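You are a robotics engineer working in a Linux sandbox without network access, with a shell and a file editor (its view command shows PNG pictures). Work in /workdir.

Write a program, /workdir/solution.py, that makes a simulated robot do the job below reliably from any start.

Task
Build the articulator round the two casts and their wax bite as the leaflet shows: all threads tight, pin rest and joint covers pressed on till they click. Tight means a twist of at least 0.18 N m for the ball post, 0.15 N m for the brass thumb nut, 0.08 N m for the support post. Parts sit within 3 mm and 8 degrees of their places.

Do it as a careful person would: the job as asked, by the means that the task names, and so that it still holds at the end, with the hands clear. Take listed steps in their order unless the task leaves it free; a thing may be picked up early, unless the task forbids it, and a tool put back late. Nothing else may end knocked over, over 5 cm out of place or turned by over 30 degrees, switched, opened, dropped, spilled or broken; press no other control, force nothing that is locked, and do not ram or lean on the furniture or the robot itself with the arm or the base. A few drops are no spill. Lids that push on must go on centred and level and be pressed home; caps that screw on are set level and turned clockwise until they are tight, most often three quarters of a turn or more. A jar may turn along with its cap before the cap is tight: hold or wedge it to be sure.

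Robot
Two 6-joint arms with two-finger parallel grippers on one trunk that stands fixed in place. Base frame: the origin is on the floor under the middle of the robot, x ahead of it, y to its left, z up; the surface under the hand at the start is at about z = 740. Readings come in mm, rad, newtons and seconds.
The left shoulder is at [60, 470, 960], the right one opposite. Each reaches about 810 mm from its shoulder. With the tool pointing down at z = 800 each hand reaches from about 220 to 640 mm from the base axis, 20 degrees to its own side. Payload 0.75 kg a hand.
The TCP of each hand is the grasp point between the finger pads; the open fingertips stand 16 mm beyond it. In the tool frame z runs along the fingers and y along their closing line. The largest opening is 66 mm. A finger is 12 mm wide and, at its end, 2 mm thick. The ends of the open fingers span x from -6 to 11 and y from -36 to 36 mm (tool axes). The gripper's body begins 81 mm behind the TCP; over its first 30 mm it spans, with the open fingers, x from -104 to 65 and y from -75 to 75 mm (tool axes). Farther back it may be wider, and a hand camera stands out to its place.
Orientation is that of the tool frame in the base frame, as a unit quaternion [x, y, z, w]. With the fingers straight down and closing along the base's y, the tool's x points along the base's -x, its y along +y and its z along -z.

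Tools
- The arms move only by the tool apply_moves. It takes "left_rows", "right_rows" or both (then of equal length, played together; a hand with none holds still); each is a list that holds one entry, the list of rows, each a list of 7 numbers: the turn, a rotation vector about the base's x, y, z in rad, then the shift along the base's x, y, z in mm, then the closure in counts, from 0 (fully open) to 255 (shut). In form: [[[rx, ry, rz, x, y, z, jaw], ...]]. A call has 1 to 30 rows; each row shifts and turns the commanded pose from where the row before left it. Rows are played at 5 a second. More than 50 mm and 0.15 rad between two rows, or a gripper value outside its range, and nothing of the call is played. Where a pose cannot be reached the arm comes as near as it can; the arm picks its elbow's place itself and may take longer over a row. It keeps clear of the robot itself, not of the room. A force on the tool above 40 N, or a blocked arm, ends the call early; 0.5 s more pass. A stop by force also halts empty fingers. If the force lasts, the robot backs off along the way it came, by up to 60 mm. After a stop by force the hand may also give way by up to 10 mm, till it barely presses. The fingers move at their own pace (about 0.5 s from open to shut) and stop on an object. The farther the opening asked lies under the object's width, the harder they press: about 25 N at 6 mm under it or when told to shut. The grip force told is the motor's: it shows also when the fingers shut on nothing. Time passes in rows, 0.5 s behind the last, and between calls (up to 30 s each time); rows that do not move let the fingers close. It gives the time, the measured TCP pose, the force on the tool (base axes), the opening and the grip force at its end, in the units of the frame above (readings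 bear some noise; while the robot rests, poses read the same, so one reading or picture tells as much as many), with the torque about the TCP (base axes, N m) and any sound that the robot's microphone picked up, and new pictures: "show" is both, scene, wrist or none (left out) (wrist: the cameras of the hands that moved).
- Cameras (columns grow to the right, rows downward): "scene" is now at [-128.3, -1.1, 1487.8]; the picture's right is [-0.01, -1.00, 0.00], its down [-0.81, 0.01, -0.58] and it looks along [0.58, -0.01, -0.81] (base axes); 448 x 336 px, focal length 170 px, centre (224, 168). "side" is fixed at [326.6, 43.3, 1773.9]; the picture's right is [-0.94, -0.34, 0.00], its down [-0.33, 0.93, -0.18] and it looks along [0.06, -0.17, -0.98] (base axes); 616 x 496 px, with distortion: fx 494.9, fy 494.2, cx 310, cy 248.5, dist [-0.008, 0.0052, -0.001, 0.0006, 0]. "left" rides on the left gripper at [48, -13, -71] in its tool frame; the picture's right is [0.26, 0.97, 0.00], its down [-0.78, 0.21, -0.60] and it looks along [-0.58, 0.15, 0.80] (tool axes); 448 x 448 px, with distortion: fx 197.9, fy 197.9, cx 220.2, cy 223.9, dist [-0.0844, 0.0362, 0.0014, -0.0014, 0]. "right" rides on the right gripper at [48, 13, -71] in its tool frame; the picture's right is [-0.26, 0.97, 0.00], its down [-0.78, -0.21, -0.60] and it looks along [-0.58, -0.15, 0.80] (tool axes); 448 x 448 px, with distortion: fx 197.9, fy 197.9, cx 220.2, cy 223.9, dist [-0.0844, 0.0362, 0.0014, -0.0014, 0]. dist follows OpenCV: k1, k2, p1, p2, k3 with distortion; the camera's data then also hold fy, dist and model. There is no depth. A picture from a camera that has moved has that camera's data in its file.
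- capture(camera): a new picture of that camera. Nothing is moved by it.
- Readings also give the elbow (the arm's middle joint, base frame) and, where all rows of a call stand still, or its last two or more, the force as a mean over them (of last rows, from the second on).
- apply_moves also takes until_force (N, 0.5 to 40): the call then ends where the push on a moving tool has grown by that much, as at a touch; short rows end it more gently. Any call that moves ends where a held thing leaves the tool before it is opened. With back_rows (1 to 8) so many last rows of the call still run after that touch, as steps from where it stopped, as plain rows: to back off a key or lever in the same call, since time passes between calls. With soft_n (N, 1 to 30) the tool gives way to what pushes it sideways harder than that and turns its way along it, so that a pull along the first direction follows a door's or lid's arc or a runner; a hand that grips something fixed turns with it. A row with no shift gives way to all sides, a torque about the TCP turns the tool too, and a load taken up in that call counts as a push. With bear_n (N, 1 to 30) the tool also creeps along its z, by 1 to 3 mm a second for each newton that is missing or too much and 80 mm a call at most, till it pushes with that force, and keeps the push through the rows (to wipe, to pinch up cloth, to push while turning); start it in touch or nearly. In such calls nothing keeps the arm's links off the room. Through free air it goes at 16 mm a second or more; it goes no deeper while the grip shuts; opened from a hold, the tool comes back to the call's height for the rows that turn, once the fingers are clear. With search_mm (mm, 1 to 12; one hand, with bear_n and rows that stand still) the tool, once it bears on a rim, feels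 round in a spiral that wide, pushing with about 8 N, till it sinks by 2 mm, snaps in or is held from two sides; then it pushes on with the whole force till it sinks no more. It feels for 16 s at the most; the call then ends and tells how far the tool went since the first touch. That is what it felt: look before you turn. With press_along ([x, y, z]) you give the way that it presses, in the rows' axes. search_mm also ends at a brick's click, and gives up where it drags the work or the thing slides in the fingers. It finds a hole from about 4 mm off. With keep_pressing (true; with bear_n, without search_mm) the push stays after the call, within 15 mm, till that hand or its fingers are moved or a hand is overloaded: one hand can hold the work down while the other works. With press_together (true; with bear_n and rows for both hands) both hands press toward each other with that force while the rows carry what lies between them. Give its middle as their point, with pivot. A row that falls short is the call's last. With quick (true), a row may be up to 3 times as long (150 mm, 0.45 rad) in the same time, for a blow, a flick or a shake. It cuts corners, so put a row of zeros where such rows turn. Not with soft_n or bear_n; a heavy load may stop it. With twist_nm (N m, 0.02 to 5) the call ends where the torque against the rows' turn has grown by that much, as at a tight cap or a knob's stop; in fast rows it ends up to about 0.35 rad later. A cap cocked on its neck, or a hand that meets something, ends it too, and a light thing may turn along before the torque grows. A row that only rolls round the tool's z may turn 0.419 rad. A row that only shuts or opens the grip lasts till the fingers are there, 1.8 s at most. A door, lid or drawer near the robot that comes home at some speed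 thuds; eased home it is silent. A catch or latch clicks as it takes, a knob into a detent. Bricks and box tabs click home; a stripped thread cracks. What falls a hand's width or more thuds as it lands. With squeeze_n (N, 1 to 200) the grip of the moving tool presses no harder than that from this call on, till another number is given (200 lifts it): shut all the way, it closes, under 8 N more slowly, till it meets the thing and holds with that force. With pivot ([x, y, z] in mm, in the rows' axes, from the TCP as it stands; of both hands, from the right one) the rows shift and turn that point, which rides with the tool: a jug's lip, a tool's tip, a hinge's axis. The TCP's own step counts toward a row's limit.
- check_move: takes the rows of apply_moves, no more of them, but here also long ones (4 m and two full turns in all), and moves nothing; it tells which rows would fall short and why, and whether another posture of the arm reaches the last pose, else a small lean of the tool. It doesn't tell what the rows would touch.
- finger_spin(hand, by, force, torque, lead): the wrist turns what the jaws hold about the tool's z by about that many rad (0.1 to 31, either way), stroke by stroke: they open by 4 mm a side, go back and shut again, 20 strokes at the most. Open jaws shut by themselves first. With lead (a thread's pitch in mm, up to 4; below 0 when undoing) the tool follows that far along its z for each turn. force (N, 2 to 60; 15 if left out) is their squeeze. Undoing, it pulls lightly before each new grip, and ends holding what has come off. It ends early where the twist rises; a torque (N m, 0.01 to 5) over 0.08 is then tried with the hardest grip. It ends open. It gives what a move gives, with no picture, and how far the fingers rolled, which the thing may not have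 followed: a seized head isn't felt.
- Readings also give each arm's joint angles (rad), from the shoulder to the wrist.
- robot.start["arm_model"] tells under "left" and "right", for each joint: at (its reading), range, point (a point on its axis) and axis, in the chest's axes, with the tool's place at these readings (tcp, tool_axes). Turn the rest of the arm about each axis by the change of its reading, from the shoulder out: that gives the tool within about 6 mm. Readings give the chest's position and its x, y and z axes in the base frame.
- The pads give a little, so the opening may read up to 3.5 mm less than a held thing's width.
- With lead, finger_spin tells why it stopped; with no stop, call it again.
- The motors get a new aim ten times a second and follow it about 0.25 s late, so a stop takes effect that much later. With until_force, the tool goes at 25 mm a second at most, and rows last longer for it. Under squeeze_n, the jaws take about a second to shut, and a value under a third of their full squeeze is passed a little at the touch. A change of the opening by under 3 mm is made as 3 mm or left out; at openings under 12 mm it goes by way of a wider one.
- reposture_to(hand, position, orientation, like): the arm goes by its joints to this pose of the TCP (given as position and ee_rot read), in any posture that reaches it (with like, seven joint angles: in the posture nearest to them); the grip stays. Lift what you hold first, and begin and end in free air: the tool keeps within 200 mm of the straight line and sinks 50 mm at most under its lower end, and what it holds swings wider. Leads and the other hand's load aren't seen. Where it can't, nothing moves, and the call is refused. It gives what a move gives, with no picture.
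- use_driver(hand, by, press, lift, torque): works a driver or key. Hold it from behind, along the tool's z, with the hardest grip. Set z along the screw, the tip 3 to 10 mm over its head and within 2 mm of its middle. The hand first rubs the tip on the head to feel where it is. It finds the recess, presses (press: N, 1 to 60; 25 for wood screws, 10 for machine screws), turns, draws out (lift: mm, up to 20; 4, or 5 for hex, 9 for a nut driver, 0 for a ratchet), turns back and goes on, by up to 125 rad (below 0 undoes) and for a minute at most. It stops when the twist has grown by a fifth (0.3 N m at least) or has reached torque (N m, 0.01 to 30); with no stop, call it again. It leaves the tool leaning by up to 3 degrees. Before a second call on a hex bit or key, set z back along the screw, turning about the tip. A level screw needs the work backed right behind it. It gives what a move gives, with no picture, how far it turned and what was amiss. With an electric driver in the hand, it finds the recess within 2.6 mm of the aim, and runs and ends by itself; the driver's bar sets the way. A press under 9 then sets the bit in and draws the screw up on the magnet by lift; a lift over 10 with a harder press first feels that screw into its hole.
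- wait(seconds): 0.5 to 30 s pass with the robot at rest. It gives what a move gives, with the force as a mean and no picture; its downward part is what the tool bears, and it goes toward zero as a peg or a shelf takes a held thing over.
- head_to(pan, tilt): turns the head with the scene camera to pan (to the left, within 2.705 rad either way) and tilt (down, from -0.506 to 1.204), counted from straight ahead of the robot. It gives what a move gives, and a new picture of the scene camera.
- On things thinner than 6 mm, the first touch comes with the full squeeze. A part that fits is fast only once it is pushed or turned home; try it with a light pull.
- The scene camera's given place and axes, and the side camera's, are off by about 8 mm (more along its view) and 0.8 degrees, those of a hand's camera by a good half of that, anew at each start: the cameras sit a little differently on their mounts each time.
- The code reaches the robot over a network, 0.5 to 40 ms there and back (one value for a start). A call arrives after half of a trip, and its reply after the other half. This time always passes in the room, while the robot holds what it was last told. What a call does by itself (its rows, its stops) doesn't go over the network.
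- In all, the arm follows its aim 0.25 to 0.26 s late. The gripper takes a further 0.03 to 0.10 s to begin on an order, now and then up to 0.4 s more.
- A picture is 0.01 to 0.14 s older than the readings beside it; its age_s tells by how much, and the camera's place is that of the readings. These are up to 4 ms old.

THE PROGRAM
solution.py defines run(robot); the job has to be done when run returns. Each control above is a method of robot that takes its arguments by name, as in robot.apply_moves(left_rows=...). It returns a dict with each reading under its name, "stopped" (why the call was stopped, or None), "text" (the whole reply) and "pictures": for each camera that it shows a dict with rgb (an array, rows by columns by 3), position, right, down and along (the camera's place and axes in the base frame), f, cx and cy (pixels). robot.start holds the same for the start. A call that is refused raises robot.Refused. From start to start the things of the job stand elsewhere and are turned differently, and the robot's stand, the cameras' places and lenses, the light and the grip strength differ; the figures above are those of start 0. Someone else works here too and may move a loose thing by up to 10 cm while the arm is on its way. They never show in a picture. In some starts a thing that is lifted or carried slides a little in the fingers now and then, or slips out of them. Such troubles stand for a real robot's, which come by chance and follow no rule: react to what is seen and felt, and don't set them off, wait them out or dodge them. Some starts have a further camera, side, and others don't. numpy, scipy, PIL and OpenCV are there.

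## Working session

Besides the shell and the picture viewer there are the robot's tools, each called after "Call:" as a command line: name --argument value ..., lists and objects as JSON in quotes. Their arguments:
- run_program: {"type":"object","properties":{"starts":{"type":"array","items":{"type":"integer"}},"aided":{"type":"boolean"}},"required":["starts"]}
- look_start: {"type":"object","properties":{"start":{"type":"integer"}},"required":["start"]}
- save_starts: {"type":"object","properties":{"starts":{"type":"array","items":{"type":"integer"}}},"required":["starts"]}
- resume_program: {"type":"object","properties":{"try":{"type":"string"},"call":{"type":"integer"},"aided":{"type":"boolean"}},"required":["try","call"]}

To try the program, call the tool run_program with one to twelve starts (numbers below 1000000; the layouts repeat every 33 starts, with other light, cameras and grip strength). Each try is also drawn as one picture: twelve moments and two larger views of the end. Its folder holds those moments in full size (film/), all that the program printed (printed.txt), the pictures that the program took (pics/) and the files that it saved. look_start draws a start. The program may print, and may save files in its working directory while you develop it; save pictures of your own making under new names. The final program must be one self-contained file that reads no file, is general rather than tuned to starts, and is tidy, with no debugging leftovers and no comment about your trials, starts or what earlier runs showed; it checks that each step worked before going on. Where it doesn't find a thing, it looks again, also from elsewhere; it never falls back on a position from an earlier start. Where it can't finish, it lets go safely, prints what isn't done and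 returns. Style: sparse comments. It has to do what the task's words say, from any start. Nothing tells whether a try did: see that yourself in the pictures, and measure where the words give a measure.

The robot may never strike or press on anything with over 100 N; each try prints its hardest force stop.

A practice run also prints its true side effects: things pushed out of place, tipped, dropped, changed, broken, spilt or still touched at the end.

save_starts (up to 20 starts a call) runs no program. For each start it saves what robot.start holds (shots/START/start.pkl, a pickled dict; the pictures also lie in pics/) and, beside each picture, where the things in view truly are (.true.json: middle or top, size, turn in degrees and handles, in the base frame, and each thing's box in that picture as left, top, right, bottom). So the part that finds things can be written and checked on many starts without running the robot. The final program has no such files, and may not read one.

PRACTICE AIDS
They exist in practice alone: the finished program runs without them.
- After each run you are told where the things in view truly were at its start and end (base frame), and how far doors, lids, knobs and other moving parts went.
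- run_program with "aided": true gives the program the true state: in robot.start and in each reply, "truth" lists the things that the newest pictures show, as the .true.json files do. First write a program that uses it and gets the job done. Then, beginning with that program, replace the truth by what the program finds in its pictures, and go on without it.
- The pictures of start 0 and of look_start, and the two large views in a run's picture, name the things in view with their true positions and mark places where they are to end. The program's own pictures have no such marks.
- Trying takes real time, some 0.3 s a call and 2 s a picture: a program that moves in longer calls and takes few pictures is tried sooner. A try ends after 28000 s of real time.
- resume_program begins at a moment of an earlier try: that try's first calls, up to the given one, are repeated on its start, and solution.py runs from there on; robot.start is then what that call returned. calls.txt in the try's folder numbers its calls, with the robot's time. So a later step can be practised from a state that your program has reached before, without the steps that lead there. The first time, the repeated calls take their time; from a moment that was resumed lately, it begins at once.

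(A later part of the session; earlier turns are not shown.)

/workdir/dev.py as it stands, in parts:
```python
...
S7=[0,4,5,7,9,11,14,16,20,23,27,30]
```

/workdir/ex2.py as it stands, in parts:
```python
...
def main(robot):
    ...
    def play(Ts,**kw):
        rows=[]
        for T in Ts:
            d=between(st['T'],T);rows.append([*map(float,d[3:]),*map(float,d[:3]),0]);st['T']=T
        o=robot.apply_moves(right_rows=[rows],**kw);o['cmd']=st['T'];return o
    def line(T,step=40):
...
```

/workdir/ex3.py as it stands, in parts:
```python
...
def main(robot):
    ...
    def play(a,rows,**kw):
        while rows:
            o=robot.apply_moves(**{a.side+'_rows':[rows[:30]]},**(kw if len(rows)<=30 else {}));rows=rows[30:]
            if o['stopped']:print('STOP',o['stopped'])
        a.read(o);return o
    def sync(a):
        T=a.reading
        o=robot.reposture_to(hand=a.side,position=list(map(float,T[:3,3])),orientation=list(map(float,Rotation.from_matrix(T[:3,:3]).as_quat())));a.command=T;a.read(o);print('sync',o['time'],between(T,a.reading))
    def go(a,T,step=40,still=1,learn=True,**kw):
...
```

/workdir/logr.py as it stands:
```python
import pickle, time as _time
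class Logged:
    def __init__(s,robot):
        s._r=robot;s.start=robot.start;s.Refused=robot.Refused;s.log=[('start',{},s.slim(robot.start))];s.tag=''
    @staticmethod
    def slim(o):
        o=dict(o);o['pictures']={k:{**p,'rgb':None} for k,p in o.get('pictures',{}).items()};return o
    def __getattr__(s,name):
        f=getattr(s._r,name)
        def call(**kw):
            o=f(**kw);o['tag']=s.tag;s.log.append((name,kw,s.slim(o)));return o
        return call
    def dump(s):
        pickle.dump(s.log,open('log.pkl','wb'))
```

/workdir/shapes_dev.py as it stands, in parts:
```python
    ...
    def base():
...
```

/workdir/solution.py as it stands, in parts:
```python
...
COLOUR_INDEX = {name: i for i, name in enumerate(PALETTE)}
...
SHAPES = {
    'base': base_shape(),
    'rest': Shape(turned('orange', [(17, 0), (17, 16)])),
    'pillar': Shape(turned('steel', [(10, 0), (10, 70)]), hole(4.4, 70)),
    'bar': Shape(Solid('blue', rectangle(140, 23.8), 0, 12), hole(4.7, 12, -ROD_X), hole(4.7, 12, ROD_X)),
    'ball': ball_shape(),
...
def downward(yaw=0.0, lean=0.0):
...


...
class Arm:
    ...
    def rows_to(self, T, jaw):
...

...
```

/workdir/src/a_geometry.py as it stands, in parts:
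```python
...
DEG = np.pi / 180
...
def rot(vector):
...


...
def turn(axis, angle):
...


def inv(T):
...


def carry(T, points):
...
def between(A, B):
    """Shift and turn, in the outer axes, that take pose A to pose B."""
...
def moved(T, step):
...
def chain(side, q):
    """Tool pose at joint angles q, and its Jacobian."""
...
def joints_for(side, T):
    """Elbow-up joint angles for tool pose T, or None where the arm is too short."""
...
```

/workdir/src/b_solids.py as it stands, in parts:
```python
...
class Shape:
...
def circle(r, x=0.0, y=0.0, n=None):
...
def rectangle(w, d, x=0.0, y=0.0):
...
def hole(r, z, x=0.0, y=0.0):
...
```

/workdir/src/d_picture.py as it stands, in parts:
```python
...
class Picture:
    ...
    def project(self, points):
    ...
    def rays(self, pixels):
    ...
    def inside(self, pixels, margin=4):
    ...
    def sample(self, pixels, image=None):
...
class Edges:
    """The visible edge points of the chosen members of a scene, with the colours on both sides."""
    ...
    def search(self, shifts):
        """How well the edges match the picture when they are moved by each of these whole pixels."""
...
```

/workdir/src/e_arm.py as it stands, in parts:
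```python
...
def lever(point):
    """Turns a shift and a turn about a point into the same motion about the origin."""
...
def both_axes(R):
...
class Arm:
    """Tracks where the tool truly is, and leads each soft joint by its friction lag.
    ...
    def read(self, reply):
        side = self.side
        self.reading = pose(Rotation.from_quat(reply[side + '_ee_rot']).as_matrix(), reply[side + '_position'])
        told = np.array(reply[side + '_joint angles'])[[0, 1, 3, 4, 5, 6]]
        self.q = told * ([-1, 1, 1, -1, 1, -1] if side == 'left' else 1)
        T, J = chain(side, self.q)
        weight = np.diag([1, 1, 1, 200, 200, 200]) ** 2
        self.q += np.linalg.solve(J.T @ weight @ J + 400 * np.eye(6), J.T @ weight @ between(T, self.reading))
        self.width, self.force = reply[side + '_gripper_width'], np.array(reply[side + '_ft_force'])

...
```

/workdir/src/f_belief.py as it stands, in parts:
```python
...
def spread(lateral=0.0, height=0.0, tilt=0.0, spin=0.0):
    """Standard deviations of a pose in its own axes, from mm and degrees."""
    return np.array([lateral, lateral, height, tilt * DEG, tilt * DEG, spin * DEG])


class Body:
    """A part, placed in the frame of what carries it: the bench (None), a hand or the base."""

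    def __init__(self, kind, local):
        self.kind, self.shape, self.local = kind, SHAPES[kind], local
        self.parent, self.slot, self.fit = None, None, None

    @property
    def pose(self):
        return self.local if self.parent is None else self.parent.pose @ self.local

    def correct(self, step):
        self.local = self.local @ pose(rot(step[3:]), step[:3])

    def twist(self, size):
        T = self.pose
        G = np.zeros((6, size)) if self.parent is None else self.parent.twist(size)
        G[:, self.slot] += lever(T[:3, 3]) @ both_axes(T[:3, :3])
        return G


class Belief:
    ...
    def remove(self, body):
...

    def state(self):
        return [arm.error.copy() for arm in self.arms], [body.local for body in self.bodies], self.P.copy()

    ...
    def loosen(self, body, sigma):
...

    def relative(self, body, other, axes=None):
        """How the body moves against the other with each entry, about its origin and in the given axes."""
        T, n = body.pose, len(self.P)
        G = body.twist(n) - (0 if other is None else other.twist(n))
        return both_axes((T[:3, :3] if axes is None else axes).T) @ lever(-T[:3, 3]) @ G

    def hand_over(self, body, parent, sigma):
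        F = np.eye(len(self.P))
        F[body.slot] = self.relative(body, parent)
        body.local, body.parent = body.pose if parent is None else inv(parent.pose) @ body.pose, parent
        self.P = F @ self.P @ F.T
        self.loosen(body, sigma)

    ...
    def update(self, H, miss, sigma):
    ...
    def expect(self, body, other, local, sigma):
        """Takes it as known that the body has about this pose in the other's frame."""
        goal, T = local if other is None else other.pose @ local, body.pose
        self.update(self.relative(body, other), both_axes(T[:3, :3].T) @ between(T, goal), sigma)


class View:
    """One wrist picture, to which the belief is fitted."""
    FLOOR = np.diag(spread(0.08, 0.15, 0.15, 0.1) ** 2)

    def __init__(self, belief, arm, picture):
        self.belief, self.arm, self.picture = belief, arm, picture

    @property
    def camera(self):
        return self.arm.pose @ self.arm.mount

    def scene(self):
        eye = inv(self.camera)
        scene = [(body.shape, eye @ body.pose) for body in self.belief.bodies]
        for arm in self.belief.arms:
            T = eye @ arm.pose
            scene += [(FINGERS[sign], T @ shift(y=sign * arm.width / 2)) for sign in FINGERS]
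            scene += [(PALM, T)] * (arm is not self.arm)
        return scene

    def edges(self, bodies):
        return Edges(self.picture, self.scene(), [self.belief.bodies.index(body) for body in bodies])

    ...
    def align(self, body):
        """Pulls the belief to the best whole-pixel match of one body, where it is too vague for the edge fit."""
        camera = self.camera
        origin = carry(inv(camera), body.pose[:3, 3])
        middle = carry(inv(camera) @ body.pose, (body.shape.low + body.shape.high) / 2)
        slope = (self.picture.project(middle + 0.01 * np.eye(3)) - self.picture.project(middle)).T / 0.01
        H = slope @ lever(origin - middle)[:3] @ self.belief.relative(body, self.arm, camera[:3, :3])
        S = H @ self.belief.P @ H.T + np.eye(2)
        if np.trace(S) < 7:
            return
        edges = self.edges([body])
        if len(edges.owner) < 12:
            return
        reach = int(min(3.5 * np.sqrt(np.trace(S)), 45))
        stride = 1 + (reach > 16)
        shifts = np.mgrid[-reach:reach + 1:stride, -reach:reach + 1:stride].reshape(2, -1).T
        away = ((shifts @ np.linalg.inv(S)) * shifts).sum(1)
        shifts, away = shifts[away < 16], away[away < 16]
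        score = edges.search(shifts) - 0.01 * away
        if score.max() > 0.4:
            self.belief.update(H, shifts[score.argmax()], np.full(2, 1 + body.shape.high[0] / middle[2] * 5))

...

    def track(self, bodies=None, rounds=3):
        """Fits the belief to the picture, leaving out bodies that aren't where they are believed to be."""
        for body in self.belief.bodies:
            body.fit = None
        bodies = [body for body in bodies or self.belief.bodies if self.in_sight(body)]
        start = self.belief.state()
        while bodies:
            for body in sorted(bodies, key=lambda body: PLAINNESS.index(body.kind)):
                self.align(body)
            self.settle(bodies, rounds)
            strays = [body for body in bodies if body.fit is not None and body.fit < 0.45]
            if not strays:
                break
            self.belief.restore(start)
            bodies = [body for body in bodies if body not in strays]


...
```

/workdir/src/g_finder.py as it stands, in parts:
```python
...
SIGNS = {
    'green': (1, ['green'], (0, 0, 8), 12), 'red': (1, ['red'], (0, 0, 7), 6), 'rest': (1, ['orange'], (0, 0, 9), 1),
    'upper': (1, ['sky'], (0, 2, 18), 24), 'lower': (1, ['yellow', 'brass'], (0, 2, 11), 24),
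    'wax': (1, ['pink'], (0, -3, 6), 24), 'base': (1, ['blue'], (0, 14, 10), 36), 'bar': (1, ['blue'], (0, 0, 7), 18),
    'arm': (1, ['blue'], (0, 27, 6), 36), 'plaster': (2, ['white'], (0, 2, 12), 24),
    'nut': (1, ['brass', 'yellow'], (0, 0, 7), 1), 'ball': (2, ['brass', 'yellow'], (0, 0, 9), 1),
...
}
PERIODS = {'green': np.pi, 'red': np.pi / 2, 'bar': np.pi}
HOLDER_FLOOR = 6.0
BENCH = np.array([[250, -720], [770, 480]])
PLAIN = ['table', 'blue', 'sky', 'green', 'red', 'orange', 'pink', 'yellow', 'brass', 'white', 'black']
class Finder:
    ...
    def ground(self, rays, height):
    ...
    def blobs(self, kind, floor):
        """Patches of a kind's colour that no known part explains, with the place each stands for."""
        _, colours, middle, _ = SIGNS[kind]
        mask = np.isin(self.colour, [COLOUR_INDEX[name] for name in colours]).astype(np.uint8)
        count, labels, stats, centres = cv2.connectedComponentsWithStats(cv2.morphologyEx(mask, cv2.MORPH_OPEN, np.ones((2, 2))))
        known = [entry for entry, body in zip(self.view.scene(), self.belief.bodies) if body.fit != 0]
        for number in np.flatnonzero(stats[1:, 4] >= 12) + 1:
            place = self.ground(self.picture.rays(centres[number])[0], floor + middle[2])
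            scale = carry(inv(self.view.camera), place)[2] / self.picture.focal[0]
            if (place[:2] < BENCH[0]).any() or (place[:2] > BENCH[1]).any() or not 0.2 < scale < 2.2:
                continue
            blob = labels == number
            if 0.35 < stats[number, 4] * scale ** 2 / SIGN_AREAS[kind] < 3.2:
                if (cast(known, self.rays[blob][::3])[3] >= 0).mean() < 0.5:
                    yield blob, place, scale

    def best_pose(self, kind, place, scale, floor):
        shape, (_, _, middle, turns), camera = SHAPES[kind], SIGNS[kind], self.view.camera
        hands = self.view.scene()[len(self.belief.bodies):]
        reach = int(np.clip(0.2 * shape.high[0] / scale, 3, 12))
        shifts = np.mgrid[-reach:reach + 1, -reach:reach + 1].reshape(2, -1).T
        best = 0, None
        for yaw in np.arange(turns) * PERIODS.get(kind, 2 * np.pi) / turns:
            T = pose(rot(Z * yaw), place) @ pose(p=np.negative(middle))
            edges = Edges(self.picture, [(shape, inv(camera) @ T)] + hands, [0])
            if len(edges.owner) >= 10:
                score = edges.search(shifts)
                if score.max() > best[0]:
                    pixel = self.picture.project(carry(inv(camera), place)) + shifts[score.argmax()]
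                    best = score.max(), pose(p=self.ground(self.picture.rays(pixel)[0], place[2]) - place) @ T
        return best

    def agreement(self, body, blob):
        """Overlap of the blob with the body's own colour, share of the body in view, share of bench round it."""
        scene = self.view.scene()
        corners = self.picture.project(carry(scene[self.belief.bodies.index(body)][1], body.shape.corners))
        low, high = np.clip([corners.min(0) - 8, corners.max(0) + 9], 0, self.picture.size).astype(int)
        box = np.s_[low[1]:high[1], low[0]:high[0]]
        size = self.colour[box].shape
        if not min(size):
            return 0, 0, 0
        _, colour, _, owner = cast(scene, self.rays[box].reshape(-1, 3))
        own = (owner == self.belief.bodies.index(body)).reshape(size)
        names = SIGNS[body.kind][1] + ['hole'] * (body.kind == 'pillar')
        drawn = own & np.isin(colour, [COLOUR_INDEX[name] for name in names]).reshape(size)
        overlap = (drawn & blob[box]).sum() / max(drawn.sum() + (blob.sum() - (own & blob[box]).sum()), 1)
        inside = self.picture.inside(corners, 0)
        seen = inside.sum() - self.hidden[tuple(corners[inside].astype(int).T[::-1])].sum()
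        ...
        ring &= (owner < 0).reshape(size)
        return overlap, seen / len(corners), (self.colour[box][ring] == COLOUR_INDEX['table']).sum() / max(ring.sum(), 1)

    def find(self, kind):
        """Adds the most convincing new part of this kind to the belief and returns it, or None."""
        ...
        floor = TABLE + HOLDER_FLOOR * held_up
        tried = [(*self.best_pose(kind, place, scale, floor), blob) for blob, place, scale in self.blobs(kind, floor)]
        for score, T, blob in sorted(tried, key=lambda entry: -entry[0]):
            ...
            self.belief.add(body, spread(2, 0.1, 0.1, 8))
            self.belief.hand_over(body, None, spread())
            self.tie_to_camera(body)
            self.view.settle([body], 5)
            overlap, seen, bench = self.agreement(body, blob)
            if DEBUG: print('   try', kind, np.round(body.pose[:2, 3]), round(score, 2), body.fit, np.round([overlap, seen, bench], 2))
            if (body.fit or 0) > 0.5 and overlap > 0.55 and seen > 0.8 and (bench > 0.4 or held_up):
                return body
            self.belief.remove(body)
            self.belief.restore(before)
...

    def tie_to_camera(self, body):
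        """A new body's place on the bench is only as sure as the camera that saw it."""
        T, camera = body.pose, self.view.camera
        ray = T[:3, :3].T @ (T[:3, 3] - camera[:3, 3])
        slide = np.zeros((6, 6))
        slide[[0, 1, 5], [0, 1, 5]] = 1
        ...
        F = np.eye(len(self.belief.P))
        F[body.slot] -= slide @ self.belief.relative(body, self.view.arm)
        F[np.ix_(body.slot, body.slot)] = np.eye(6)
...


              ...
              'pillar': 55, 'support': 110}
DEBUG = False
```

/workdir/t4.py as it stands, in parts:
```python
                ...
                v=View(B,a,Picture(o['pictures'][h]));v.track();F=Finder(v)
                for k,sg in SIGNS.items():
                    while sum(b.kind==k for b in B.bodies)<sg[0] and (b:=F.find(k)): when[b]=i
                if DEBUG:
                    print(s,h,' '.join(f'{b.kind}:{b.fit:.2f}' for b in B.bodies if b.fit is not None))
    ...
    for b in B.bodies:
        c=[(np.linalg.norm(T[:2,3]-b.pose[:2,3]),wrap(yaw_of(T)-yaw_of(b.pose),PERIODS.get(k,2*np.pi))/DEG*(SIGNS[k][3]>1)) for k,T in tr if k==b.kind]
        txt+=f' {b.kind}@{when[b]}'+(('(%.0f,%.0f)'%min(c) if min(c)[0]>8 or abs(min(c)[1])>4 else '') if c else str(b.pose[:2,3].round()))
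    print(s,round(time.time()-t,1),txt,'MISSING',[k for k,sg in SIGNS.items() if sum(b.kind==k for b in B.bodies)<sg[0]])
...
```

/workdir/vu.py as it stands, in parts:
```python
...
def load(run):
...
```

View /workdir/v/a.png

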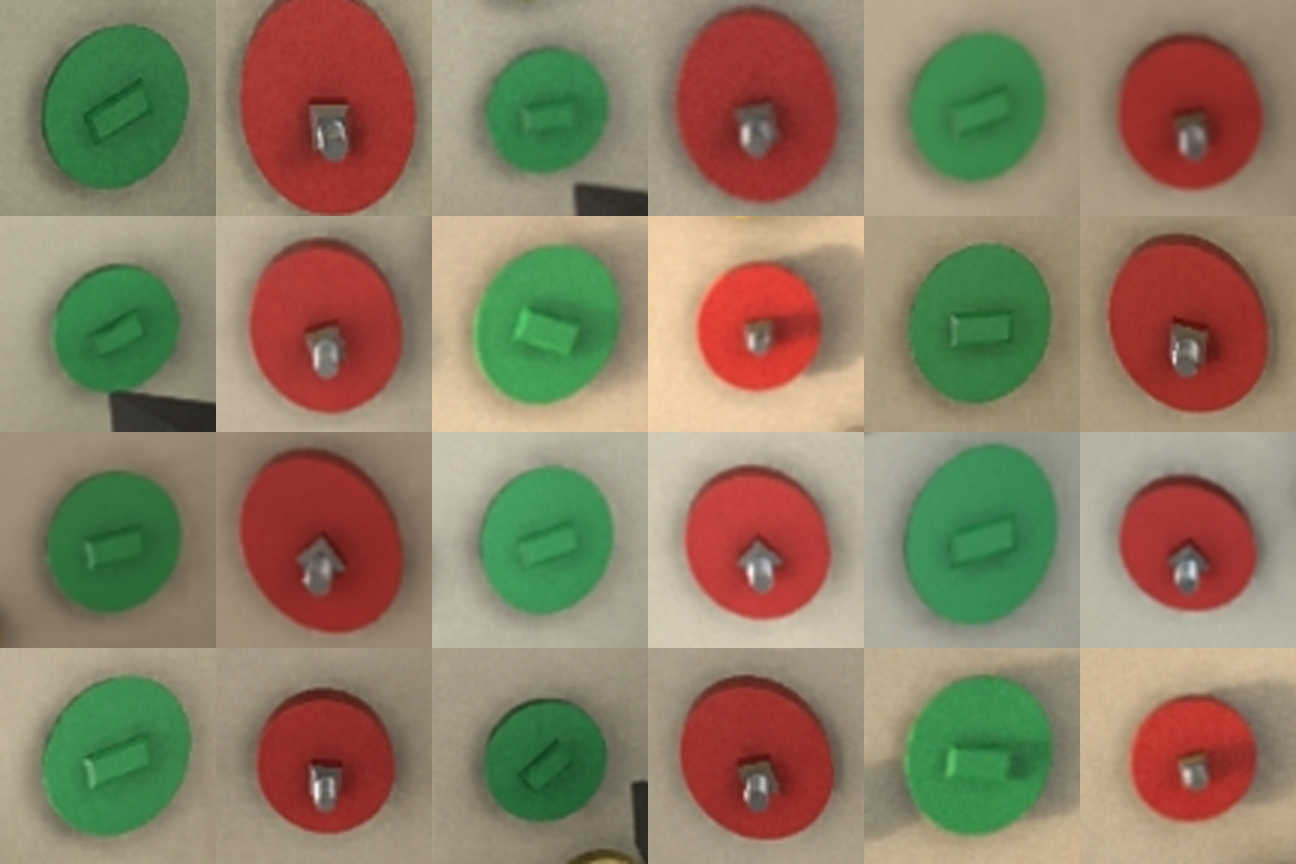

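```bash
cd /workdir && python - <<'E'
s=open('src/f_belief.py').read()
s=s.replace("""        self.parent, self.slot, self.fit = None, None, None
""","""        self.parent, self.slot, self.fit, self.lost = None, None, None, False
""")
s=s.replace('''    def track(self, bodies=None, rounds=3):''','''    def spin(self, plate):
        """Sets the turn of a round plate from the key or boss on its top."""
        width, depth, height, contrast = BOSSES[plate.kind]
        turns = np.arange(-0.5, 0.5, 1 / 180) * PERIODS[plate.kind]
        corners, T = rectangle(1, 1), inv(self.camera) @ plate.pose
        rim = np.vstack([a + np.outer(np.linspace(0.05, 0.95, n), b - a) for a, b, n in
                         zip(corners, np.roll(corners, -1, 0), 2 * [int(depth), int(width)])])
        scores = 0
        for margin in (-2.5, 2.5):
            ring = np.c_[rim * (width + margin, depth + margin), np.full(len(rim), height)]
            pixels = self.picture.project(np.array([carry(T @ turn(Z, angle), ring) for angle in turns]))
            scores = scores - np.sign(margin) * (self.picture.sample(pixels, self.picture.soft) @ contrast).mean(1)
        self.belief.loosen(plate, spread(spin=30))
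        self.belief.update(np.eye(len(self.belief.P))[plate.slot[5:]], [turns[scores.argmax()]], [T[2, 3] / 60 * DEG])

    def track(self, bodies=None, rounds=3):''')
s=s.replace('''            if not strays:
                break
''','''            for body in bodies:
                body.lost = body.lost if body.fit is None else body in strays
            if not strays:
                break
''')
s+='''PERIODS = {'green': np.pi, 'red': np.pi / 2, 'bar': np.pi}
BOSSES = {'green': (23, 9.5, 14, (1, 0, 0)), 'red': (12, 12, 12.5, (0, -1, 0))}
'''
open('src/f_belief.py','w').write(s)
s=open('src/g_finder.py').read()
s=s.replace("PERIODS = {'green': np.pi, 'red': np.pi / 2, 'bar': np.pi}\n","")
s=s.replace("(0, 0, 8), 12), 'red': (1, ['red'], (0, 0, 7), 6)","(0, 0, 8), 1), 'red': (1, ['red'], (0, 0, 7), 1)")
s=s.replace("if body.fit != 0]","if not body.lost]")
s=s.replace("not 0.2 < scale < 2.2","not 0.2 < scale < 1.7")
s=s.replace('''        return overlap, seen / len(corners), (self.colour[box][ring] == COLOUR_INDEX['table']).sum() / max(ring.sum(), 1)
''','''        dull = [COLOUR_INDEX[name] for name in names + ['table', 'white', 'black', 'hand']]
        foreign = (own & ~np.isin(self.colour[box], dull)).sum() / max(own.sum(), 1)
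        bench = (self.colour[box][ring] == COLOUR_INDEX['table']).sum() / max(ring.sum(), 1)
        return overlap, seen / len(corners), bench, 1 - foreign
''').replace("return 0, 0, 0\n","return 0, 0, 0, 0\n")
s=s.replace('''            overlap, seen, bench = self.agreement(body, blob)
            if DEBUG: print('   try', kind, np.round(body.pose[:2, 3]), round(score, 2), body.fit, np.round([overlap, seen, bench], 2))
            if (body.fit or 0) > 0.5 and overlap > 0.55 and seen > 0.8 and (bench > 0.4 or held_up):
                return body
''','''            marks = np.r_[body.fit or 0, self.agreement(body, blob)]
            if DEBUG: print('   try', kind, np.round(body.pose[:2, 3]), round(score, 2), marks)
            if (marks > PASS_MARKS.get(kind, (0.65, 0.6, 0.6, 0.45, 0.8))).all():
                if kind in BOSSES:
                    self.view.spin(body)
                return body
''')
s=s.replace("DEBUG = False","""PASS_MARKS = {'plaster': (0.52, 0.68, 0.8, 0.6, 0.9), 'support': (0.62, 0.3, 0.9, 0.75, 0.9),
              'pillar': (0.62, 0.35, 0.9, 0.1, 0.85), 'pin': (0.6, 0.55, 0.8, 0, 0.8)}
DEBUG = False""")
s=s.replace('''    def tie_to_camera(self, body):''','''    def find_missing(self):
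        """Looks for every kind of which a part is unknown or lost. A find takes the nearest lost one's place."""
        for kind, (count, *_) in SIGNS.items():
            while True:
                own = [body for body in self.belief.bodies if body.kind == kind]
                lost = [body for body in own if body.lost and body.parent is None]
                new = self.find(kind) if lost or len(own) < count else None
                if new is None:
                    break
                lost.sort(key=lambda body: np.linalg.norm(between(body.pose, new.pose)[:3]))
                if len(own) == count or (lost and np.linalg.norm(between(lost[0].pose, new.pose)[:3]) < 20):
                    self.belief.replace(lost[0], new)

    def tie_to_camera(self, body):''')
s=s.replace('''        known = [entry for entry, body in zip(self.view.scene(), self.belief.bodies) if not body.lost]''','''        known = self.view.scene()''')
s=s.replace("            self.belief.hand_over(body, None, spread())\n","")
open('src/g_finder.py','w').write(s)
s=open('src/f_belief.py').read()
s=s.replace('''    def state(self):''','''    def replace(self, body, newer):
        """The body takes over the pose and the certainty of a newer sighting of it."""
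        body.slot, newer.slot = newer.slot, body.slot
        body.parent, body.local, body.fit, body.lost = newer.parent, newer.local, newer.fit, False
        self.remove(newer)

    def state(self):''')
s=s.replace('''    def scene(self):
        eye = inv(self.camera)
        scene = [(body.shape, eye @ body.pose) for body in self.belief.bodies]
''','''    def scene(self, also=()):
        """Shapes and their poses in the camera's frame: the bodies, in which lost ones are void, then the hands."""
        eye = inv(self.camera)
        scene = [(VOID if body.lost and body not in also else body.shape, eye @ body.pose) for body in self.belief.bodies]
''')
s=s.replace("return Edges(self.picture, self.scene(), [","return Edges(self.picture, self.scene(bodies), [")
s=s.replace("PERIODS = {","VOID = Shape(hole(0.01, 0))\nPERIODS = {")
open('src/f_belief.py','w').write(s)
s=open('t4.py').read()
s=s.replace('''                for k,sg in SIGNS.items():
                    while sum(b.kind==k for b in B.bodies)<sg[0] and (b:=F.find(k)): when[b]=i
''','''                F.find_missing()
                for b in B.bodies: when.setdefault(b,i)
''').replace("*(SIGNS[k][3]>1))","*(SIGNS[k][3]>1 or k in BOSSES))").replace("txt+=f' {b.kind}@{when[b]}'+(('(%.0f,%.0f)'%min(c) if min(c)[0]>8 or abs(min(c)[1])>4 else '') if c else str(b.pose[:2,3].round()))","txt+=(f' {b.kind}@{when[b]}'+'(%.0f,%.0f)'%min(c) if c and (min(c)[0]>8 or abs(min(c)[1])>4) else '')+f' LOST {b.kind}'*b.lost")
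open('t4.py','w').write(s)
E
python t4.py 0 4 5 7 9 11 14 16 20 23 27 30
```

```text
0 6.1  green@0(3,-5) pillar@3(8,-0) red@7(3,-10) MISSING ['arm']
4 6.6  green@0(13,6) wax@0(8,-2) pin@3(8,-0) red@7(14,-4) upper@7(9,-2) lower@7(12,-1) plaster@7(15,-1) plaster@7(11,-2) MISSING ['base']
5 6.3  bar@3(10,-1) pin@3(12,-0) pillar@3(11,-0) pillar@3(11,-0) arm@4(10,-0) plaster@7(8,-0) base@10(9,-0) MISSING []
7 7.0  red@7(1,-4) MISSING ['arm']
9 5.5  arm@3(10,-0) pin@3(8,-0) pillar@3(8,-0) MISSING ['plaster']
11 6.5  green@6(6,-5) MISSING ['arm']
14 5.6  rest@0(9,-0) upper@0(9,-1) wax@0(8,-0) ball@0(10,-0) bar@0(11,-0) ball@0(10,-0) arm@3(11,0) pin@3(13,-0) pillar@3(12,-0) pillar@3(12,-0) lower@6(11,-126) red@7(9,10) plaster@7(9,-1) base@10(10,-0) MISSING []
16 6.6  MISSING ['base', 'arm']
20 7.9  green@0(26,1) rest@0(25,-0) ball@0(25,-0) ball@0(24,-0) bar@3(17,1) pin@4(16,-0) pillar@4(17,-0) pillar@4(16,-0) wax@6(25,1) plaster@6(25,0) red@7(23,15) upper@7(24,1) lower@7(24,1) plaster@7(22,0) base@10(21,0) MISSING ['arm', 'nut']
23 6.9  green@0(13,-5) rest@0(12,-0) wax@0(12,0) bar@0(10,0) ball@0(11,-0) ball@3(11,-0) pin@3(9,-0) pillar@3(9,-0) pillar@3(9,-0) lower@6(12,1) red@7(11,-7) upper@7(12,0) plaster@7(11,0) plaster@7(13,0) base@10(11,-0) MISSING ['arm']
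27 6.5  pin@3(12,-0) pillar@3(11,-0) pillar@4(11,-0) MISSING ['arm']
30 7.3  MISSING []
```

```bash
cd /workdir && python - <<'E'
s=open('src/f_belief.py').read()
s=s.replace("        self.local = self.local @ pose(rot(step[3:]), step[:3])\n","        self.local = moved(self.local, step)\n")
s=s.replace('''        T = self.pose
        G = np.zeros((6, size)) if self.parent is None else self.parent.twist(size)
        G[:, self.slot] += lever(T[:3, 3]) @ both_axes(T[:3, :3])
''','''        G = self.parent.twist(size)
        G[:, self.slot] += lever(self.pose[:3, 3]) @ both_axes(self.parent.pose[:3, :3])
''')
s=s.replace("return self.local if self.parent is None else self.parent.pose @ self.local","return self.parent.pose @ self.local")
s=s.replace("self.parent, self.slot, self.fit, self.lost = None,","self.parent, self.slot, self.fit, self.lost = Bench,")
s=s.replace('''class Body:
    """A part, placed in the frame of what carries it: the bench (None), a hand or the base."""''','''class Bench:
    pose = np.eye(4)

    @staticmethod
    def twist(size):
        return np.zeros((6, size))


class Body:
    """A part, placed in the frame of what carries it: the bench, a hand or the base."""''')
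s=s.replace('"""Standard deviations of a pose in its own axes, from mm and degrees."""','"""Standard deviations of a pose, from mm and degrees."""')
old=s[s.index("    def relative(self"):s.index("        self.P = F @ self.P @ F.T")]
s=s.replace(old,'''    def relative(self, body, other, axes=None):
        """How the body moves against the other with each entry, about its origin, in the other's axes."""
        G = body.twist(len(self.P)) - other.twist(len(self.P))
        return both_axes((other.pose if axes is None else axes)[:3, :3].T) @ lever(-body.pose[:3, 3]) @ G

    def hand_over(self, body, parent, sigma):
        F = np.eye(len(self.P))
        F[body.slot] = self.relative(body, parent)
        body.local, body.parent = inv(parent.pose) @ body.pose, parent
''')
old=s[s.index("        goal, T = local if other"):s.index("\n\nclass View")]
s=s.replace(old,'''        self.update(self.relative(body, other), between(inv(other.pose) @ body.pose, local), sigma)
''')
s=s.replace("self.arm, camera[:3, :3])","self.arm, camera)")
s=s.replace("""        self.belief.update(np.eye(len(self.belief.P))[plate.slot[5:]], [turns[scores.argmax()]], [T[2, 3] / 60 * DEG])""","""        H = self.belief.relative(plate, plate.parent, plate.pose)[5:]
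        self.belief.P += np.outer(H[0], H[0]) * 0.5 ** 2
        self.belief.update(H, [turns[scores.argmax()]], [T[2, 3] / 60 * DEG])""").replace("        self.belief.loosen(plate, spread(spin=30))\n","")
open('src/f_belief.py','w').write(s)
s=open('src/g_finder.py').read()
s=s.replace("body.lost and body.parent is None","body.lost and body.parent is Bench")
s=s.replace("""        T, camera = body.pose, self.view.camera
        ray = T[:3, :3].T @ (T[:3, 3] - camera[:3, 3])
""","""        ray = body.pose[:3, 3] - self.view.camera[:3, 3]
""").replace("self.belief.relative(body, self.view.arm)","self.belief.relative(body, self.view.arm, Bench.pose)")
open('src/g_finder.py','w').write(s)
E
python t4.py 0 4 5 7 9 11 14 16 20 23 27 30; for s in 16 20 0 4; do python t4.py $s | grep -E "try (arm|base|nut)"; echo; done
```

```text
0 6.0  green@0(6,-5) red@7(3,-10) MISSING ['arm']
4 5.3  green@0(2,6) red@7(1,-5) MISSING ['base']
5 5.9  pin@3(9,-0) pillar@3(9,-0) pillar@3(8,-0) MISSING []
7 6.8  MISSING ['arm']
9 5.4  green@0(10,-4) wax@0(9,1) red@7(12,-1) upper@7(9,2) lower@7(11,2) plaster@7(11,0) MISSING ['plaster']
11 7.3  MISSING ['arm']
14 5.9  red@7(1,14) MISSING []
16 6.7  MISSING ['base', 'arm']
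20 7.3  pin@3(8,-0) red@7(3,10) MISSING ['arm', 'nut']
23 7.2  LOST bar red@7(2,-5) MISSING ['arm']
27 6.5  pin@3(9,-0) pillar@3(9,-0) pillar@3(9,-0) MISSING ['arm']
30 6.3  MISSING []
   try nut [ 345. -165.] 0.36 [0.29 0.74 1.   1.   1.  ]
   try arm [ 572. -130.] 0.4 [0.42 0.85 0.41 0.6  0.99]
   try arm [590.  72.] 0.31 [0.45 0.65 1.   0.94 0.93]
   try nut [ 340. -477.] 0.47 [0.82 0.82 1.   1.   1.  ]
   try arm [ 562. -161.] 0.31 [0.4  0.6  0.64 0.77 0.98]
   try base [593.  89.] 0.31 [0.33 0.61 0.41 0.75 0.96]
   try arm [583.  75.] 0.35 [0.5  0.63 0.71 0.76 0.97]

   try arm [ 471. -213.] 0.37 [0.57 0.6  0.02 0.76 0.97]
   try arm [ 521. -209.] 0.38 [0.3  0.84 0.42 0.81 0.99]
   try base [ 518. -195.] 0.34 [0.33 0.62 0.75 0.87 0.97]
   try arm [573.  43.] 0.32 [0.55 0.74 0.58 0.87 0.96]
   try base [ 519. -197.] 0.39 [0.87 0.88 1.   0.98 0.93]

   try nut [ 413. -193.] 0.36 [0.32 0.73 1.   1.   1.  ]
   try nut [ 334. -101.] 0.3 [0.28 0.55 1.   1.   1.  ]
   try nut [ 382. -492.] 0.51 [0.78 0.83 1.   1.   1.  ]
   try base [ 575. -169.] 0.41 [0.89 0.92 0.16 0.99 0.98]
   try arm [ 572. -187.] 0.42 [0.41 0.66 0.71 0.72 0.99]
   try base [ 575. -170.] 0.32 [0.89 0.91 1.   0.87 0.95]
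   try arm [634.  59.] 0.33 [0.42 0.51 0.71 0.89 0.96]

   try nut [ 319. -419.] 0.32 [0.42 0.81 1.   1.   1.  ]
   try nut [ 438. -147.] 0.33 [0.28 0.76 1.   1.   1.  ]
   try arm [539.  52.] 0.33 [0.9  0.86 1.   1.   0.94]
   try nut [ 315. -419.] 0.45 [0.73 0.86 1.   1.   1.  ]
[ WARN:0@7.603] global loadsave.cpp:1063 imwrite_ Unsupported depth image for selected encoder is fallbacked to CV_8U.
```

```bash
cd /workdir && python - <<'E'
s=open('src/g_finder.py').read()
old=s[s.index("    def best_pose("):s.index("    def agreement(")]
new='''    def plans(self, kind, blob, place):
        """Poses worth trying: a flat part's plan is matched to the blob, others are turned on the spot."""
        _, colours, middle, turns = SIGNS[kind]
        yaws = np.arange(turns) * PERIODS.get(kind, 2 * np.pi) / turns
        if colours != ['blue']:
            return [pose(rot(Z * yaw), place) @ pose(p=np.negative(middle)) for yaw in yaws]
        grid = place + 2 * np.mgrid[:1, -90:91, -90:91][::-1, 0].transpose(1, 2, 0)
        pixels = self.picture.project(carry(inv(self.view.camera), grid))
        evidence = self.picture.sample(pixels, np.where(self.hidden, 0, blob * 2 - 1.0)) * self.picture.inside(pixels, 0)
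        found = []
        for yaw in yaws:
            T, plan = turn(Z, yaw) @ pose(p=np.negative(middle)), np.zeros((121, 121), np.float32)
            for solid in SHAPES[kind].solids:
                cv2.fillConvexPoly(plan, cv2.convexHull(np.int32(carry(T, solid.corners)[:, :2] * 8 + 960)), 1, 8, 4)
            _, score, _, at = cv2.minMaxLoc(cv2.matchTemplate(np.float32(evidence), plan, cv2.TM_CCORR))
            found.append((score, pose(p=grid[at[1] + 60, at[0] + 60]) @ T))
        return [T for _, T in sorted(found, key=lambda entry: -entry[0])[:5]]

    def best_pose(self, kind, blob, place):
        camera, hands = self.view.camera, self.view.scene()[len(self.belief.bodies):]
        reach = int(np.clip(40 * SHAPES[kind].high[0] / carry(inv(camera), place)[2], 3, 8))
        shifts = np.mgrid[-reach:reach + 1, -reach:reach + 1].reshape(2, -1).T
        best = 0, None
        for T in self.plans(kind, blob, place):
            edges = Edges(self.picture, [(SHAPES[kind], inv(camera) @ T)] + hands, [0])
            if len(edges.owner) >= 10:
                score = edges.search(shifts)
                if score.max() > best[0]:
                    pixel = self.picture.project(carry(inv(camera), place)) + shifts[score.argmax()]
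                    best = score.max(), pose(p=self.ground(self.picture.rays(pixel)[0], place[2]) - place) @ T
        return best

'''
s=s.replace(old,new)
s=s.replace("yield blob, place, scale","yield blob, place").replace("[(*self.best_pose(kind, place, scale, floor), blob) for blob, place, scale in","[(*self.best_pose(kind, blob, place), blob) for blob, place in")
s=s.replace("(0, 14, 10), 36)","(0, 14, 10), 120)").replace("(0, 0, 7), 18)","(0, 0, 7), 60)").replace("(0, 27, 6), 36)","(0, 27, 6), 120)")
open('src/g_finder.py','w').write(s)
E
python t4.py 0 4 5 7 9 11 14 16 20 23 27 30; for s in 20 ; do python t4.py $s | grep -E "try (arm|base|nut)"; echo; done;  python t4.py 9 | grep -E "try (plas)"; python t4.py 23 | grep -E "bar"|cut -c1-150
```

```text
0 5.4  green@0(6,-6) red@7(4,-9) MISSING []
4 4.5  green@0(2,6) red@7(2,-6) MISSING []
5 5.2  pin@3(9,-0) pillar@3(9,-0) pillar@3(8,-0) MISSING []
7 5.7  MISSING []
9 5.2  green@0(9,-4) wax@0(8,1) red@7(11,-1) upper@7(8,2) lower@7(10,2) plaster@7(10,0) MISSING ['plaster']
11 5.3  green@6(5,-5) MISSING []
14 5.2  lower@6(8,-118) red@7(2,13) MISSING []
16 5.1  green@6(3,4) red@7(5,6) MISSING []
20 5.0  green@0(4,5) red@7(3,11) MISSING ['nut']
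23 4.9  LOST bar red@7(2,-5) MISSING []
27 5.3  MISSING []
30 5.5  MISSING []
   try arm [579.  42.] 0.53 [0.81 0.83 0.91 0.99 0.93]
   try base [ 517. -194.] 0.64 [0.94 0.9  0.12 0.99 0.99]
   try base [ 517. -195.] 0.65 [0.92 0.95 0.9  1.   0.95]

   try plaster [493. 181.] 0.43 [0.28 0.45 1.   0.72 1.  ]
   try plaster [587. 187.] 0.63 [0.54 0.53 1.   0.91 1.  ]
   try plaster [488. 187.] 0.37 [0.32 0.35 1.   0.71 1.  ]
   try plaster [ 446. -527.] 0.75 [0.65 0.47 1.   1.   0.65]
   try plaster [ 447. -528.] 0.86 [0.67 0.61 1.   0.99 0.67]
   try plaster [ 541. -310.] 0.78 [0.77 0.82 1.   1.   0.94]
   try plaster [ 446. -529.] 0.86 [0.67 0.61 1.   1.   0.67]
   try bar [357.  37.] 0.64 [0.88 0.81 1.   1.   0.87]
23 left rest:1.00 wax:0.88 bar:0.88 ball:0.83
23 left bar:0.97 ball:0.84 ball:0.88 pin:0.86 pillar:0.75 pillar:0.77
   try bar [363.  43.] 0.56 [0.72 0.96 0.3  0.71 1.  ]
23 right green:0.97 rest:1.00 wax:0.92 bar:0.33 ball:0.76 ball:0.79 lower:1.00 nut:0.75 upper:0.95 plaster:0.87 plaster:0.56 cover:1.00 cover:0.96 bas
23 5.3  LOST bar red@7(2,-5) MISSING []
```

```bash
cd /workdir && cat > ctl4.py <<'E'
from dev import *
D=[]
for s in S7:
    log=pickle.load(open(f'runs/007_start{s}/log.pkl','rb'));a=Arm('right',log[0][2]);C=None
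    for n,kw,o in log[1:]:
        if n=='reposture_to' and kw['hand']=='right': C=pose(Rotation.from_quat(kw['orientation']).as_matrix(),kw['position'])
        if n=='apply_moves' and 'right_rows' in kw:
            for r in kw['right_rows'][0]: C=moved(C,np.r_[r[3:6],r[:3]])
            q0=a.q.copy();a.read(o);qc=joints_for('right',C);J=chain('right',a.q)[1]
            F=np.r_[np.array(o.get('right_mean force',o['right_ft_force']))/1000,o['right_ft_torque']]
            if o['tag']=='ctl':D.append(np.r_[s,(a.q-qc)*1000,J.T@F,(a.q-q0)*1000])
D=np.array(D)
img=np.full((600,1500,3),255,np.uint8)
for j in range(6):
    x,y=D[:,1+j],D[:,7+j];k=np.polyfit(x,y,1);print(j,'Kp',k[0]*1000,'off',k[1],'res mrad',np.std(y-np.polyval(k,x))/abs(k[0]),'range',np.percentile(x,[5,50,95]), 'y',np.percentile(y,[5,95]))
    for a,b,d,s in zip(x,y,D[:,13+j],D[:,0]):
      if s in (0,4,5):
        cv2.circle(img,(int(j%3*500+20+460*(a-x.min())/np.ptp(x)),int(j//3*300+280-260*(b-y.min())/np.ptp(y))),2,(0,0,255) if d>.5 else (255,0,0) if d<-.5 else (0,160,0),-1)
    cv2.putText(img,f'j{j} x {x.min():.0f}..{x.max():.0f} y {y.min():.2f}..{y.max():.2f}',(j%3*500+150,j//3*300+20),0,.5,(0,0,0))
cv2.imwrite('v/a.png',img)
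E
python ctl4.py
```

```text
0 Kp 39.40073142595508 off 0.01316335161292037 res mrad 6.1895469229474624 range [-4.51 -0.53  3.87] y [-0.46  0.43]
1 Kp 28.28637175017078 off -0.45768749990845675 res mrad 33.97109600225032 range [ 0.34  5.82 44.15] y [-1.55  1.77]
2 Kp 199.15626599846206 off -0.8682874661728733 res mrad 5.865301445573239 range [-6.34  3.9  18.08] y [-2.75  3.2 ]
3 Kp 2.6422603046951556 off 0.0023771470701496903 res mrad 43.102053224154915 range [-3.59  0.22  4.48] y [-0.19  0.18]
4 Kp -82.874918826274 off 0.24593093763079735 res mrad 12.905302775442271 range [-7.39  0.86  8.28] y [-1.88  1.84]
5 Kp 1.765716377203674 off 0.002999980706741168 res mrad 13.924588805988057 range [-7.63 -1.07  6.76] y [-0.04  0.04]
```

View /workdir/v/a.png

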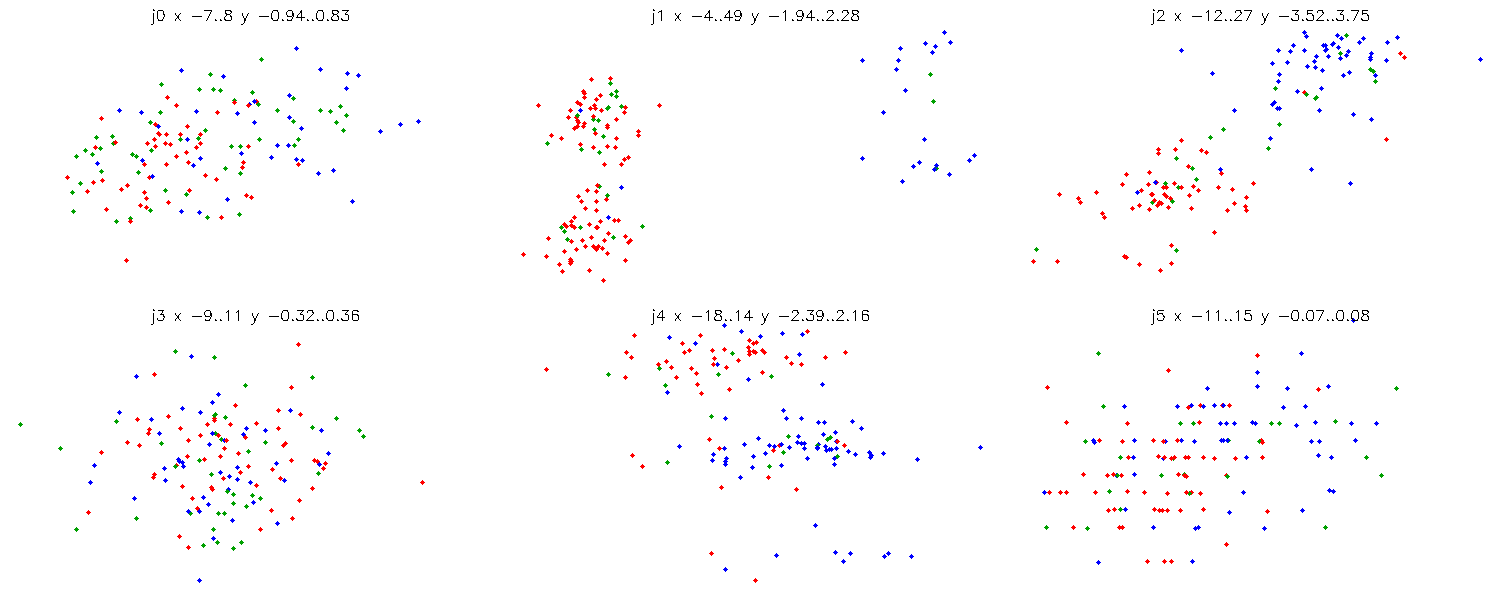

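```bash
cd /workdir && cat > ex4.py <<'E'
def main(robot):
    a=Arm('right',robot.start)
    def play(rows,**kw):
        o=robot.apply_moves(right_rows=[rows],**kw)
        if o['stopped']:print('STOP',o['stopped'])
        a.read(o);return o
    T=a.reading
    o=robot.reposture_to(hand='right',position=list(map(float,T[:3,3])),orientation=list(map(float,Rotation.from_matrix(T[:3,:3]).as_quat())));a.command=T;a.read(o)
    still=[[0,0,0,0,0,0,0]]
    to=lambda q:a.rows_to(chain('right',q)[0],0)
    q0=joints_for('right',pose(downward(.3),[400,-200,900]))
    play(to(q0)+still);rec=[]
    qa=q0+np.array([.02,-.07,-.04,.03,.03,.03])
    for k in range(4):
        for q in (qa,q0):
            play(to(q)+still*2);rec.append(('rep',q,a.q.copy()))
    rng=np.random.default_rng(0)
    for k in range(10):
        for mode in 'ABCD':
            q=q0+rng.normal(size=6)*.01
            play(to(q-np.array([.03,.07,.04,.03,.04,.03]))+still)
            s=q-np.array([.03,.07,.04,.03,.04,.03])
            if mode=='A': rows=sum([to(s+(q-s)*t) for t in (.5,.8,.9,.95,1)],[])
            if mode=='B': rows=sum([to(s+(q-s)*t-np.array([0,.02,0,0,0,0])) for t in (.5,.8,.9,.95,1)],[])+to(q)
            if mode=='C': rows=to(q)
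            if mode=='D': rows=sum([to(s+(q-s)*t) for t in (.5,.8,.9,.95,1)],[])+still*3+to(q-np.array([0,.02,0,0,0,0]))
            play(rows+still*2);rec.append((mode,q,a.q.copy()))
    pickle.dump(rec,open('rec.pkl','wb'))
E
cat src/[a-e]_*.py logr.py ex4.py > solution.py
```

```text
(no output)
```

Call:
run_program --starts '[1]'

```text
start 1: the program crashed; ended at 0 s after 0 calls; force stops 0; side effects: none; picture: runs/008_start1/film.png
truly, at the start (base frame, mm): articulator base middle [528.0, -129.0, 794.0], turned -88.0 degrees; pillar middle [528.0, 185.0, 781.0], turned -90.0 degrees; pillar middle [476.0, 185.0, 781.0], turned -90.0 degrees; cross bar middle [354.0, 77.0, 746.0], turned -62.0 degrees; green mounting plate middle [371.0, -423.0, 747.0], turned -87.0 degrees; plaster block middle [552.0, -337.0, 751.0], turned -104.0 degrees; lower cast middle [488.0, -426.0, 752.0], turned -106.0 degrees; wax bite middle [332.0, -277.0, 745.0], turned -91.0 degrees; upper cast middle [458.0, -300.0, 754.0], turned -107.0 degrees; plaster block middle [484.0, -545.0, 751.0], turned -87.0 degrees; red mounting plate middle [621.0, -439.0, 756.0], turned -99.0 degrees; upper arm middle [516.0, 58.0, 751.0], turned -92.0 degrees; guide pin middle [579.0, 186.0, 812.0], turned -90.0 degrees; ball post middle [378.0, -66.0, 758.0], turned -112.0 degrees; ball post middle [398.0, -152.0, 758.0], turned -118.0 degrees; pin rest middle [335.0, -133.0, 748.0], turned -111.0 degrees
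truly, at the end (base frame, mm): articulator base middle [528.0, -129.0, 794.0], turned -88.0 degrees; pillar middle [528.0, 185.0, 781.0], turned -90.0 degrees; pillar middle [476.0, 185.0, 781.0], turned -90.0 degrees; cross bar middle [354.0, 77.0, 746.0], turned -62.0 degrees; green mounting plate middle [371.0, -423.0, 747.0], turned -87.0 degrees; plaster block middle [552.0, -337.0, 751.0], turned -104.0 degrees; lower cast middle [488.0, -426.0, 752.0], turned -106.0 degrees; wax bite middle [332.0, -277.0, 745.0], turned -91.0 degrees; upper cast middle [458.0, -300.0, 754.0], turned -107.0 degrees; plaster block middle [484.0, -545.0, 751.0], turned -87.0 degrees; red mounting plate middle [621.0, -439.0, 756.0], turned -99.0 degrees; upper arm middle [516.0, 58.0, 751.0], turned -92.0 degrees; guide pin middle [579.0, 186.0, 812.0], turned -90.0 degrees; ball post middle [378.0, -66.0, 758.0], turned -112.0 degrees; ball post middle [398.0, -152.0, 758.0], turned -118.0 degrees; pin rest middle [335.0, -133.0, 748.0], turned -111.0 degrees
Traceback (most recent call last):
KeyError: 'run'
```

```bash
cd /workdir && (head -4 ex3.py; cat ex4.py) > ex4b.py && mv ex4b.py ex4.py && cat src/[a-e]_*.py logr.py ex4.py > solution.py && python -c "import runpy;print(runpy.run_path('solution.py')['run'])"
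```

```text
<function run at 0x7f7b1c539760>
```

Call:
run_program --starts '[1]'

```text
start 1: the program ran to its end; ended at 134 s after 90 calls; force stops 0; side effects: none; picture: runs/009_start1/film.png
truly, at the start (base frame, mm): articulator base middle [528.0, -129.0, 794.0], turned -88.0 degrees; pillar middle [528.0, 185.0, 781.0], turned -90.0 degrees; pillar middle [476.0, 185.0, 781.0], turned -90.0 degrees; cross bar middle [354.0, 77.0, 746.0], turned -62.0 degrees; green mounting plate middle [371.0, -423.0, 747.0], turned -87.0 degrees; plaster block middle [552.0, -337.0, 751.0], turned -104.0 degrees; lower cast middle [488.0, -426.0, 752.0], turned -106.0 degrees; wax bite middle [332.0, -277.0, 745.0], turned -91.0 degrees; upper cast middle [458.0, -300.0, 754.0], turned -107.0 degrees; plaster block middle [484.0, -545.0, 751.0], turned -87.0 degrees; red mounting plate middle [621.0, -439.0, 756.0], turned -99.0 degrees; upper arm middle [516.0, 58.0, 751.0], turned -92.0 degrees; guide pin middle [579.0, 186.0, 812.0], turned -90.0 degrees; ball post middle [378.0, -66.0, 758.0], turned -112.0 degrees; ball post middle [398.0, -152.0, 758.0], turned -118.0 degrees; pin rest middle [335.0, -133.0, 748.0], turned -111.0 degrees
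truly, at the end (base frame, mm): articulator base middle [528.0, -129.0, 794.0], turned -88.0 degrees; pillar middle [528.0, 185.0, 781.0], turned -90.0 degrees; pillar middle [476.0, 185.0, 781.0], turned -90.0 degrees; cross bar middle [354.0, 77.0, 746.0], turned -62.0 degrees; green mounting plate middle [371.0, -423.0, 747.0], turned -87.0 degrees; plaster block middle [552.0, -337.0, 751.0], turned -104.0 degrees; lower cast middle [488.0, -426.0, 752.0], turned -106.0 degrees; wax bite middle [332.0, -277.0, 745.0], turned -91.0 degrees; upper cast middle [458.0, -300.0, 754.0], turned -107.0 degrees; plaster block middle [484.0, -545.0, 751.0], turned -87.0 degrees; red mounting plate middle [621.0, -439.0, 756.0], turned -99.0 degrees; upper arm middle [516.0, 58.0, 751.0], turned -92.0 degrees; guide pin middle [579.0, 186.0, 812.0], turned -90.0 degrees; ball post middle [378.0, -66.0, 758.0], turned -112.0 degrees; ball post middle [398.0, -152.0, 758.0], turned -118.0 degrees; pin rest middle [335.0, -133.0, 748.0], turned -111.0 degrees
```

```bash
cd /workdir && python - <<'E'
from dev import *
rec=pickle.load(open('runs/009_start1/rec.pkl','rb'))
for m,q,r in rec[:8]: print(m,(r-q)*1000)
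for mode in 'ABCD':
    E=np.array([(r-q)*1000 for m,q,r in rec if m==mode]);J=chain('right',rec[-1][1])[1]
    print(mode,E.mean(0),E.std(0),(E@J[:3].T).std(0)/1000)
E
```

```text
rep [-1.72 38.86 15.   -2.9  -5.52  1.33]
rep [ 2.41  3.47  1.82  5.19 -1.08  1.21]
rep [-5.23 44.8   4.02  0.52  4.77 -7.17]
rep [-1.03  6.38 -2.43  7.07 -0.73 -2.97]
rep [-5.62 46.99  4.17 -3.45  0.06 -6.23]
rep [-4.75  4.47 -8.15  5.14  7.89 -5.88]
rep [-10.84  39.44   5.9   -0.42   6.72 -14.34]
rep [-1.64  2.94 -7.55 -0.49 11.83 -0.53]
A [-3.56  4.01 -0.04 -0.54 -3.62 -3.96] [1.46 2.87 1.56 1.11 2.78 2.07] [0.62 0.48 1.19]
B [-2.88  2.71  1.55 -0.33 -2.5  -3.07] [1.5  2.51 2.21 1.3  1.83 2.31] [0.43 0.67 0.74]
C [-2.33  4.63 -1.19 -1.49 -3.17 -0.2 ] [1.57 3.72 4.87 2.25 3.47 2.62] [0.86 0.66 1.56]
D [-2.05  4.13  1.73  0.64 -1.87 -1.15] [1.11 1.26 0.68 1.34 2.28 2.81] [0.5  0.39 0.65]
```

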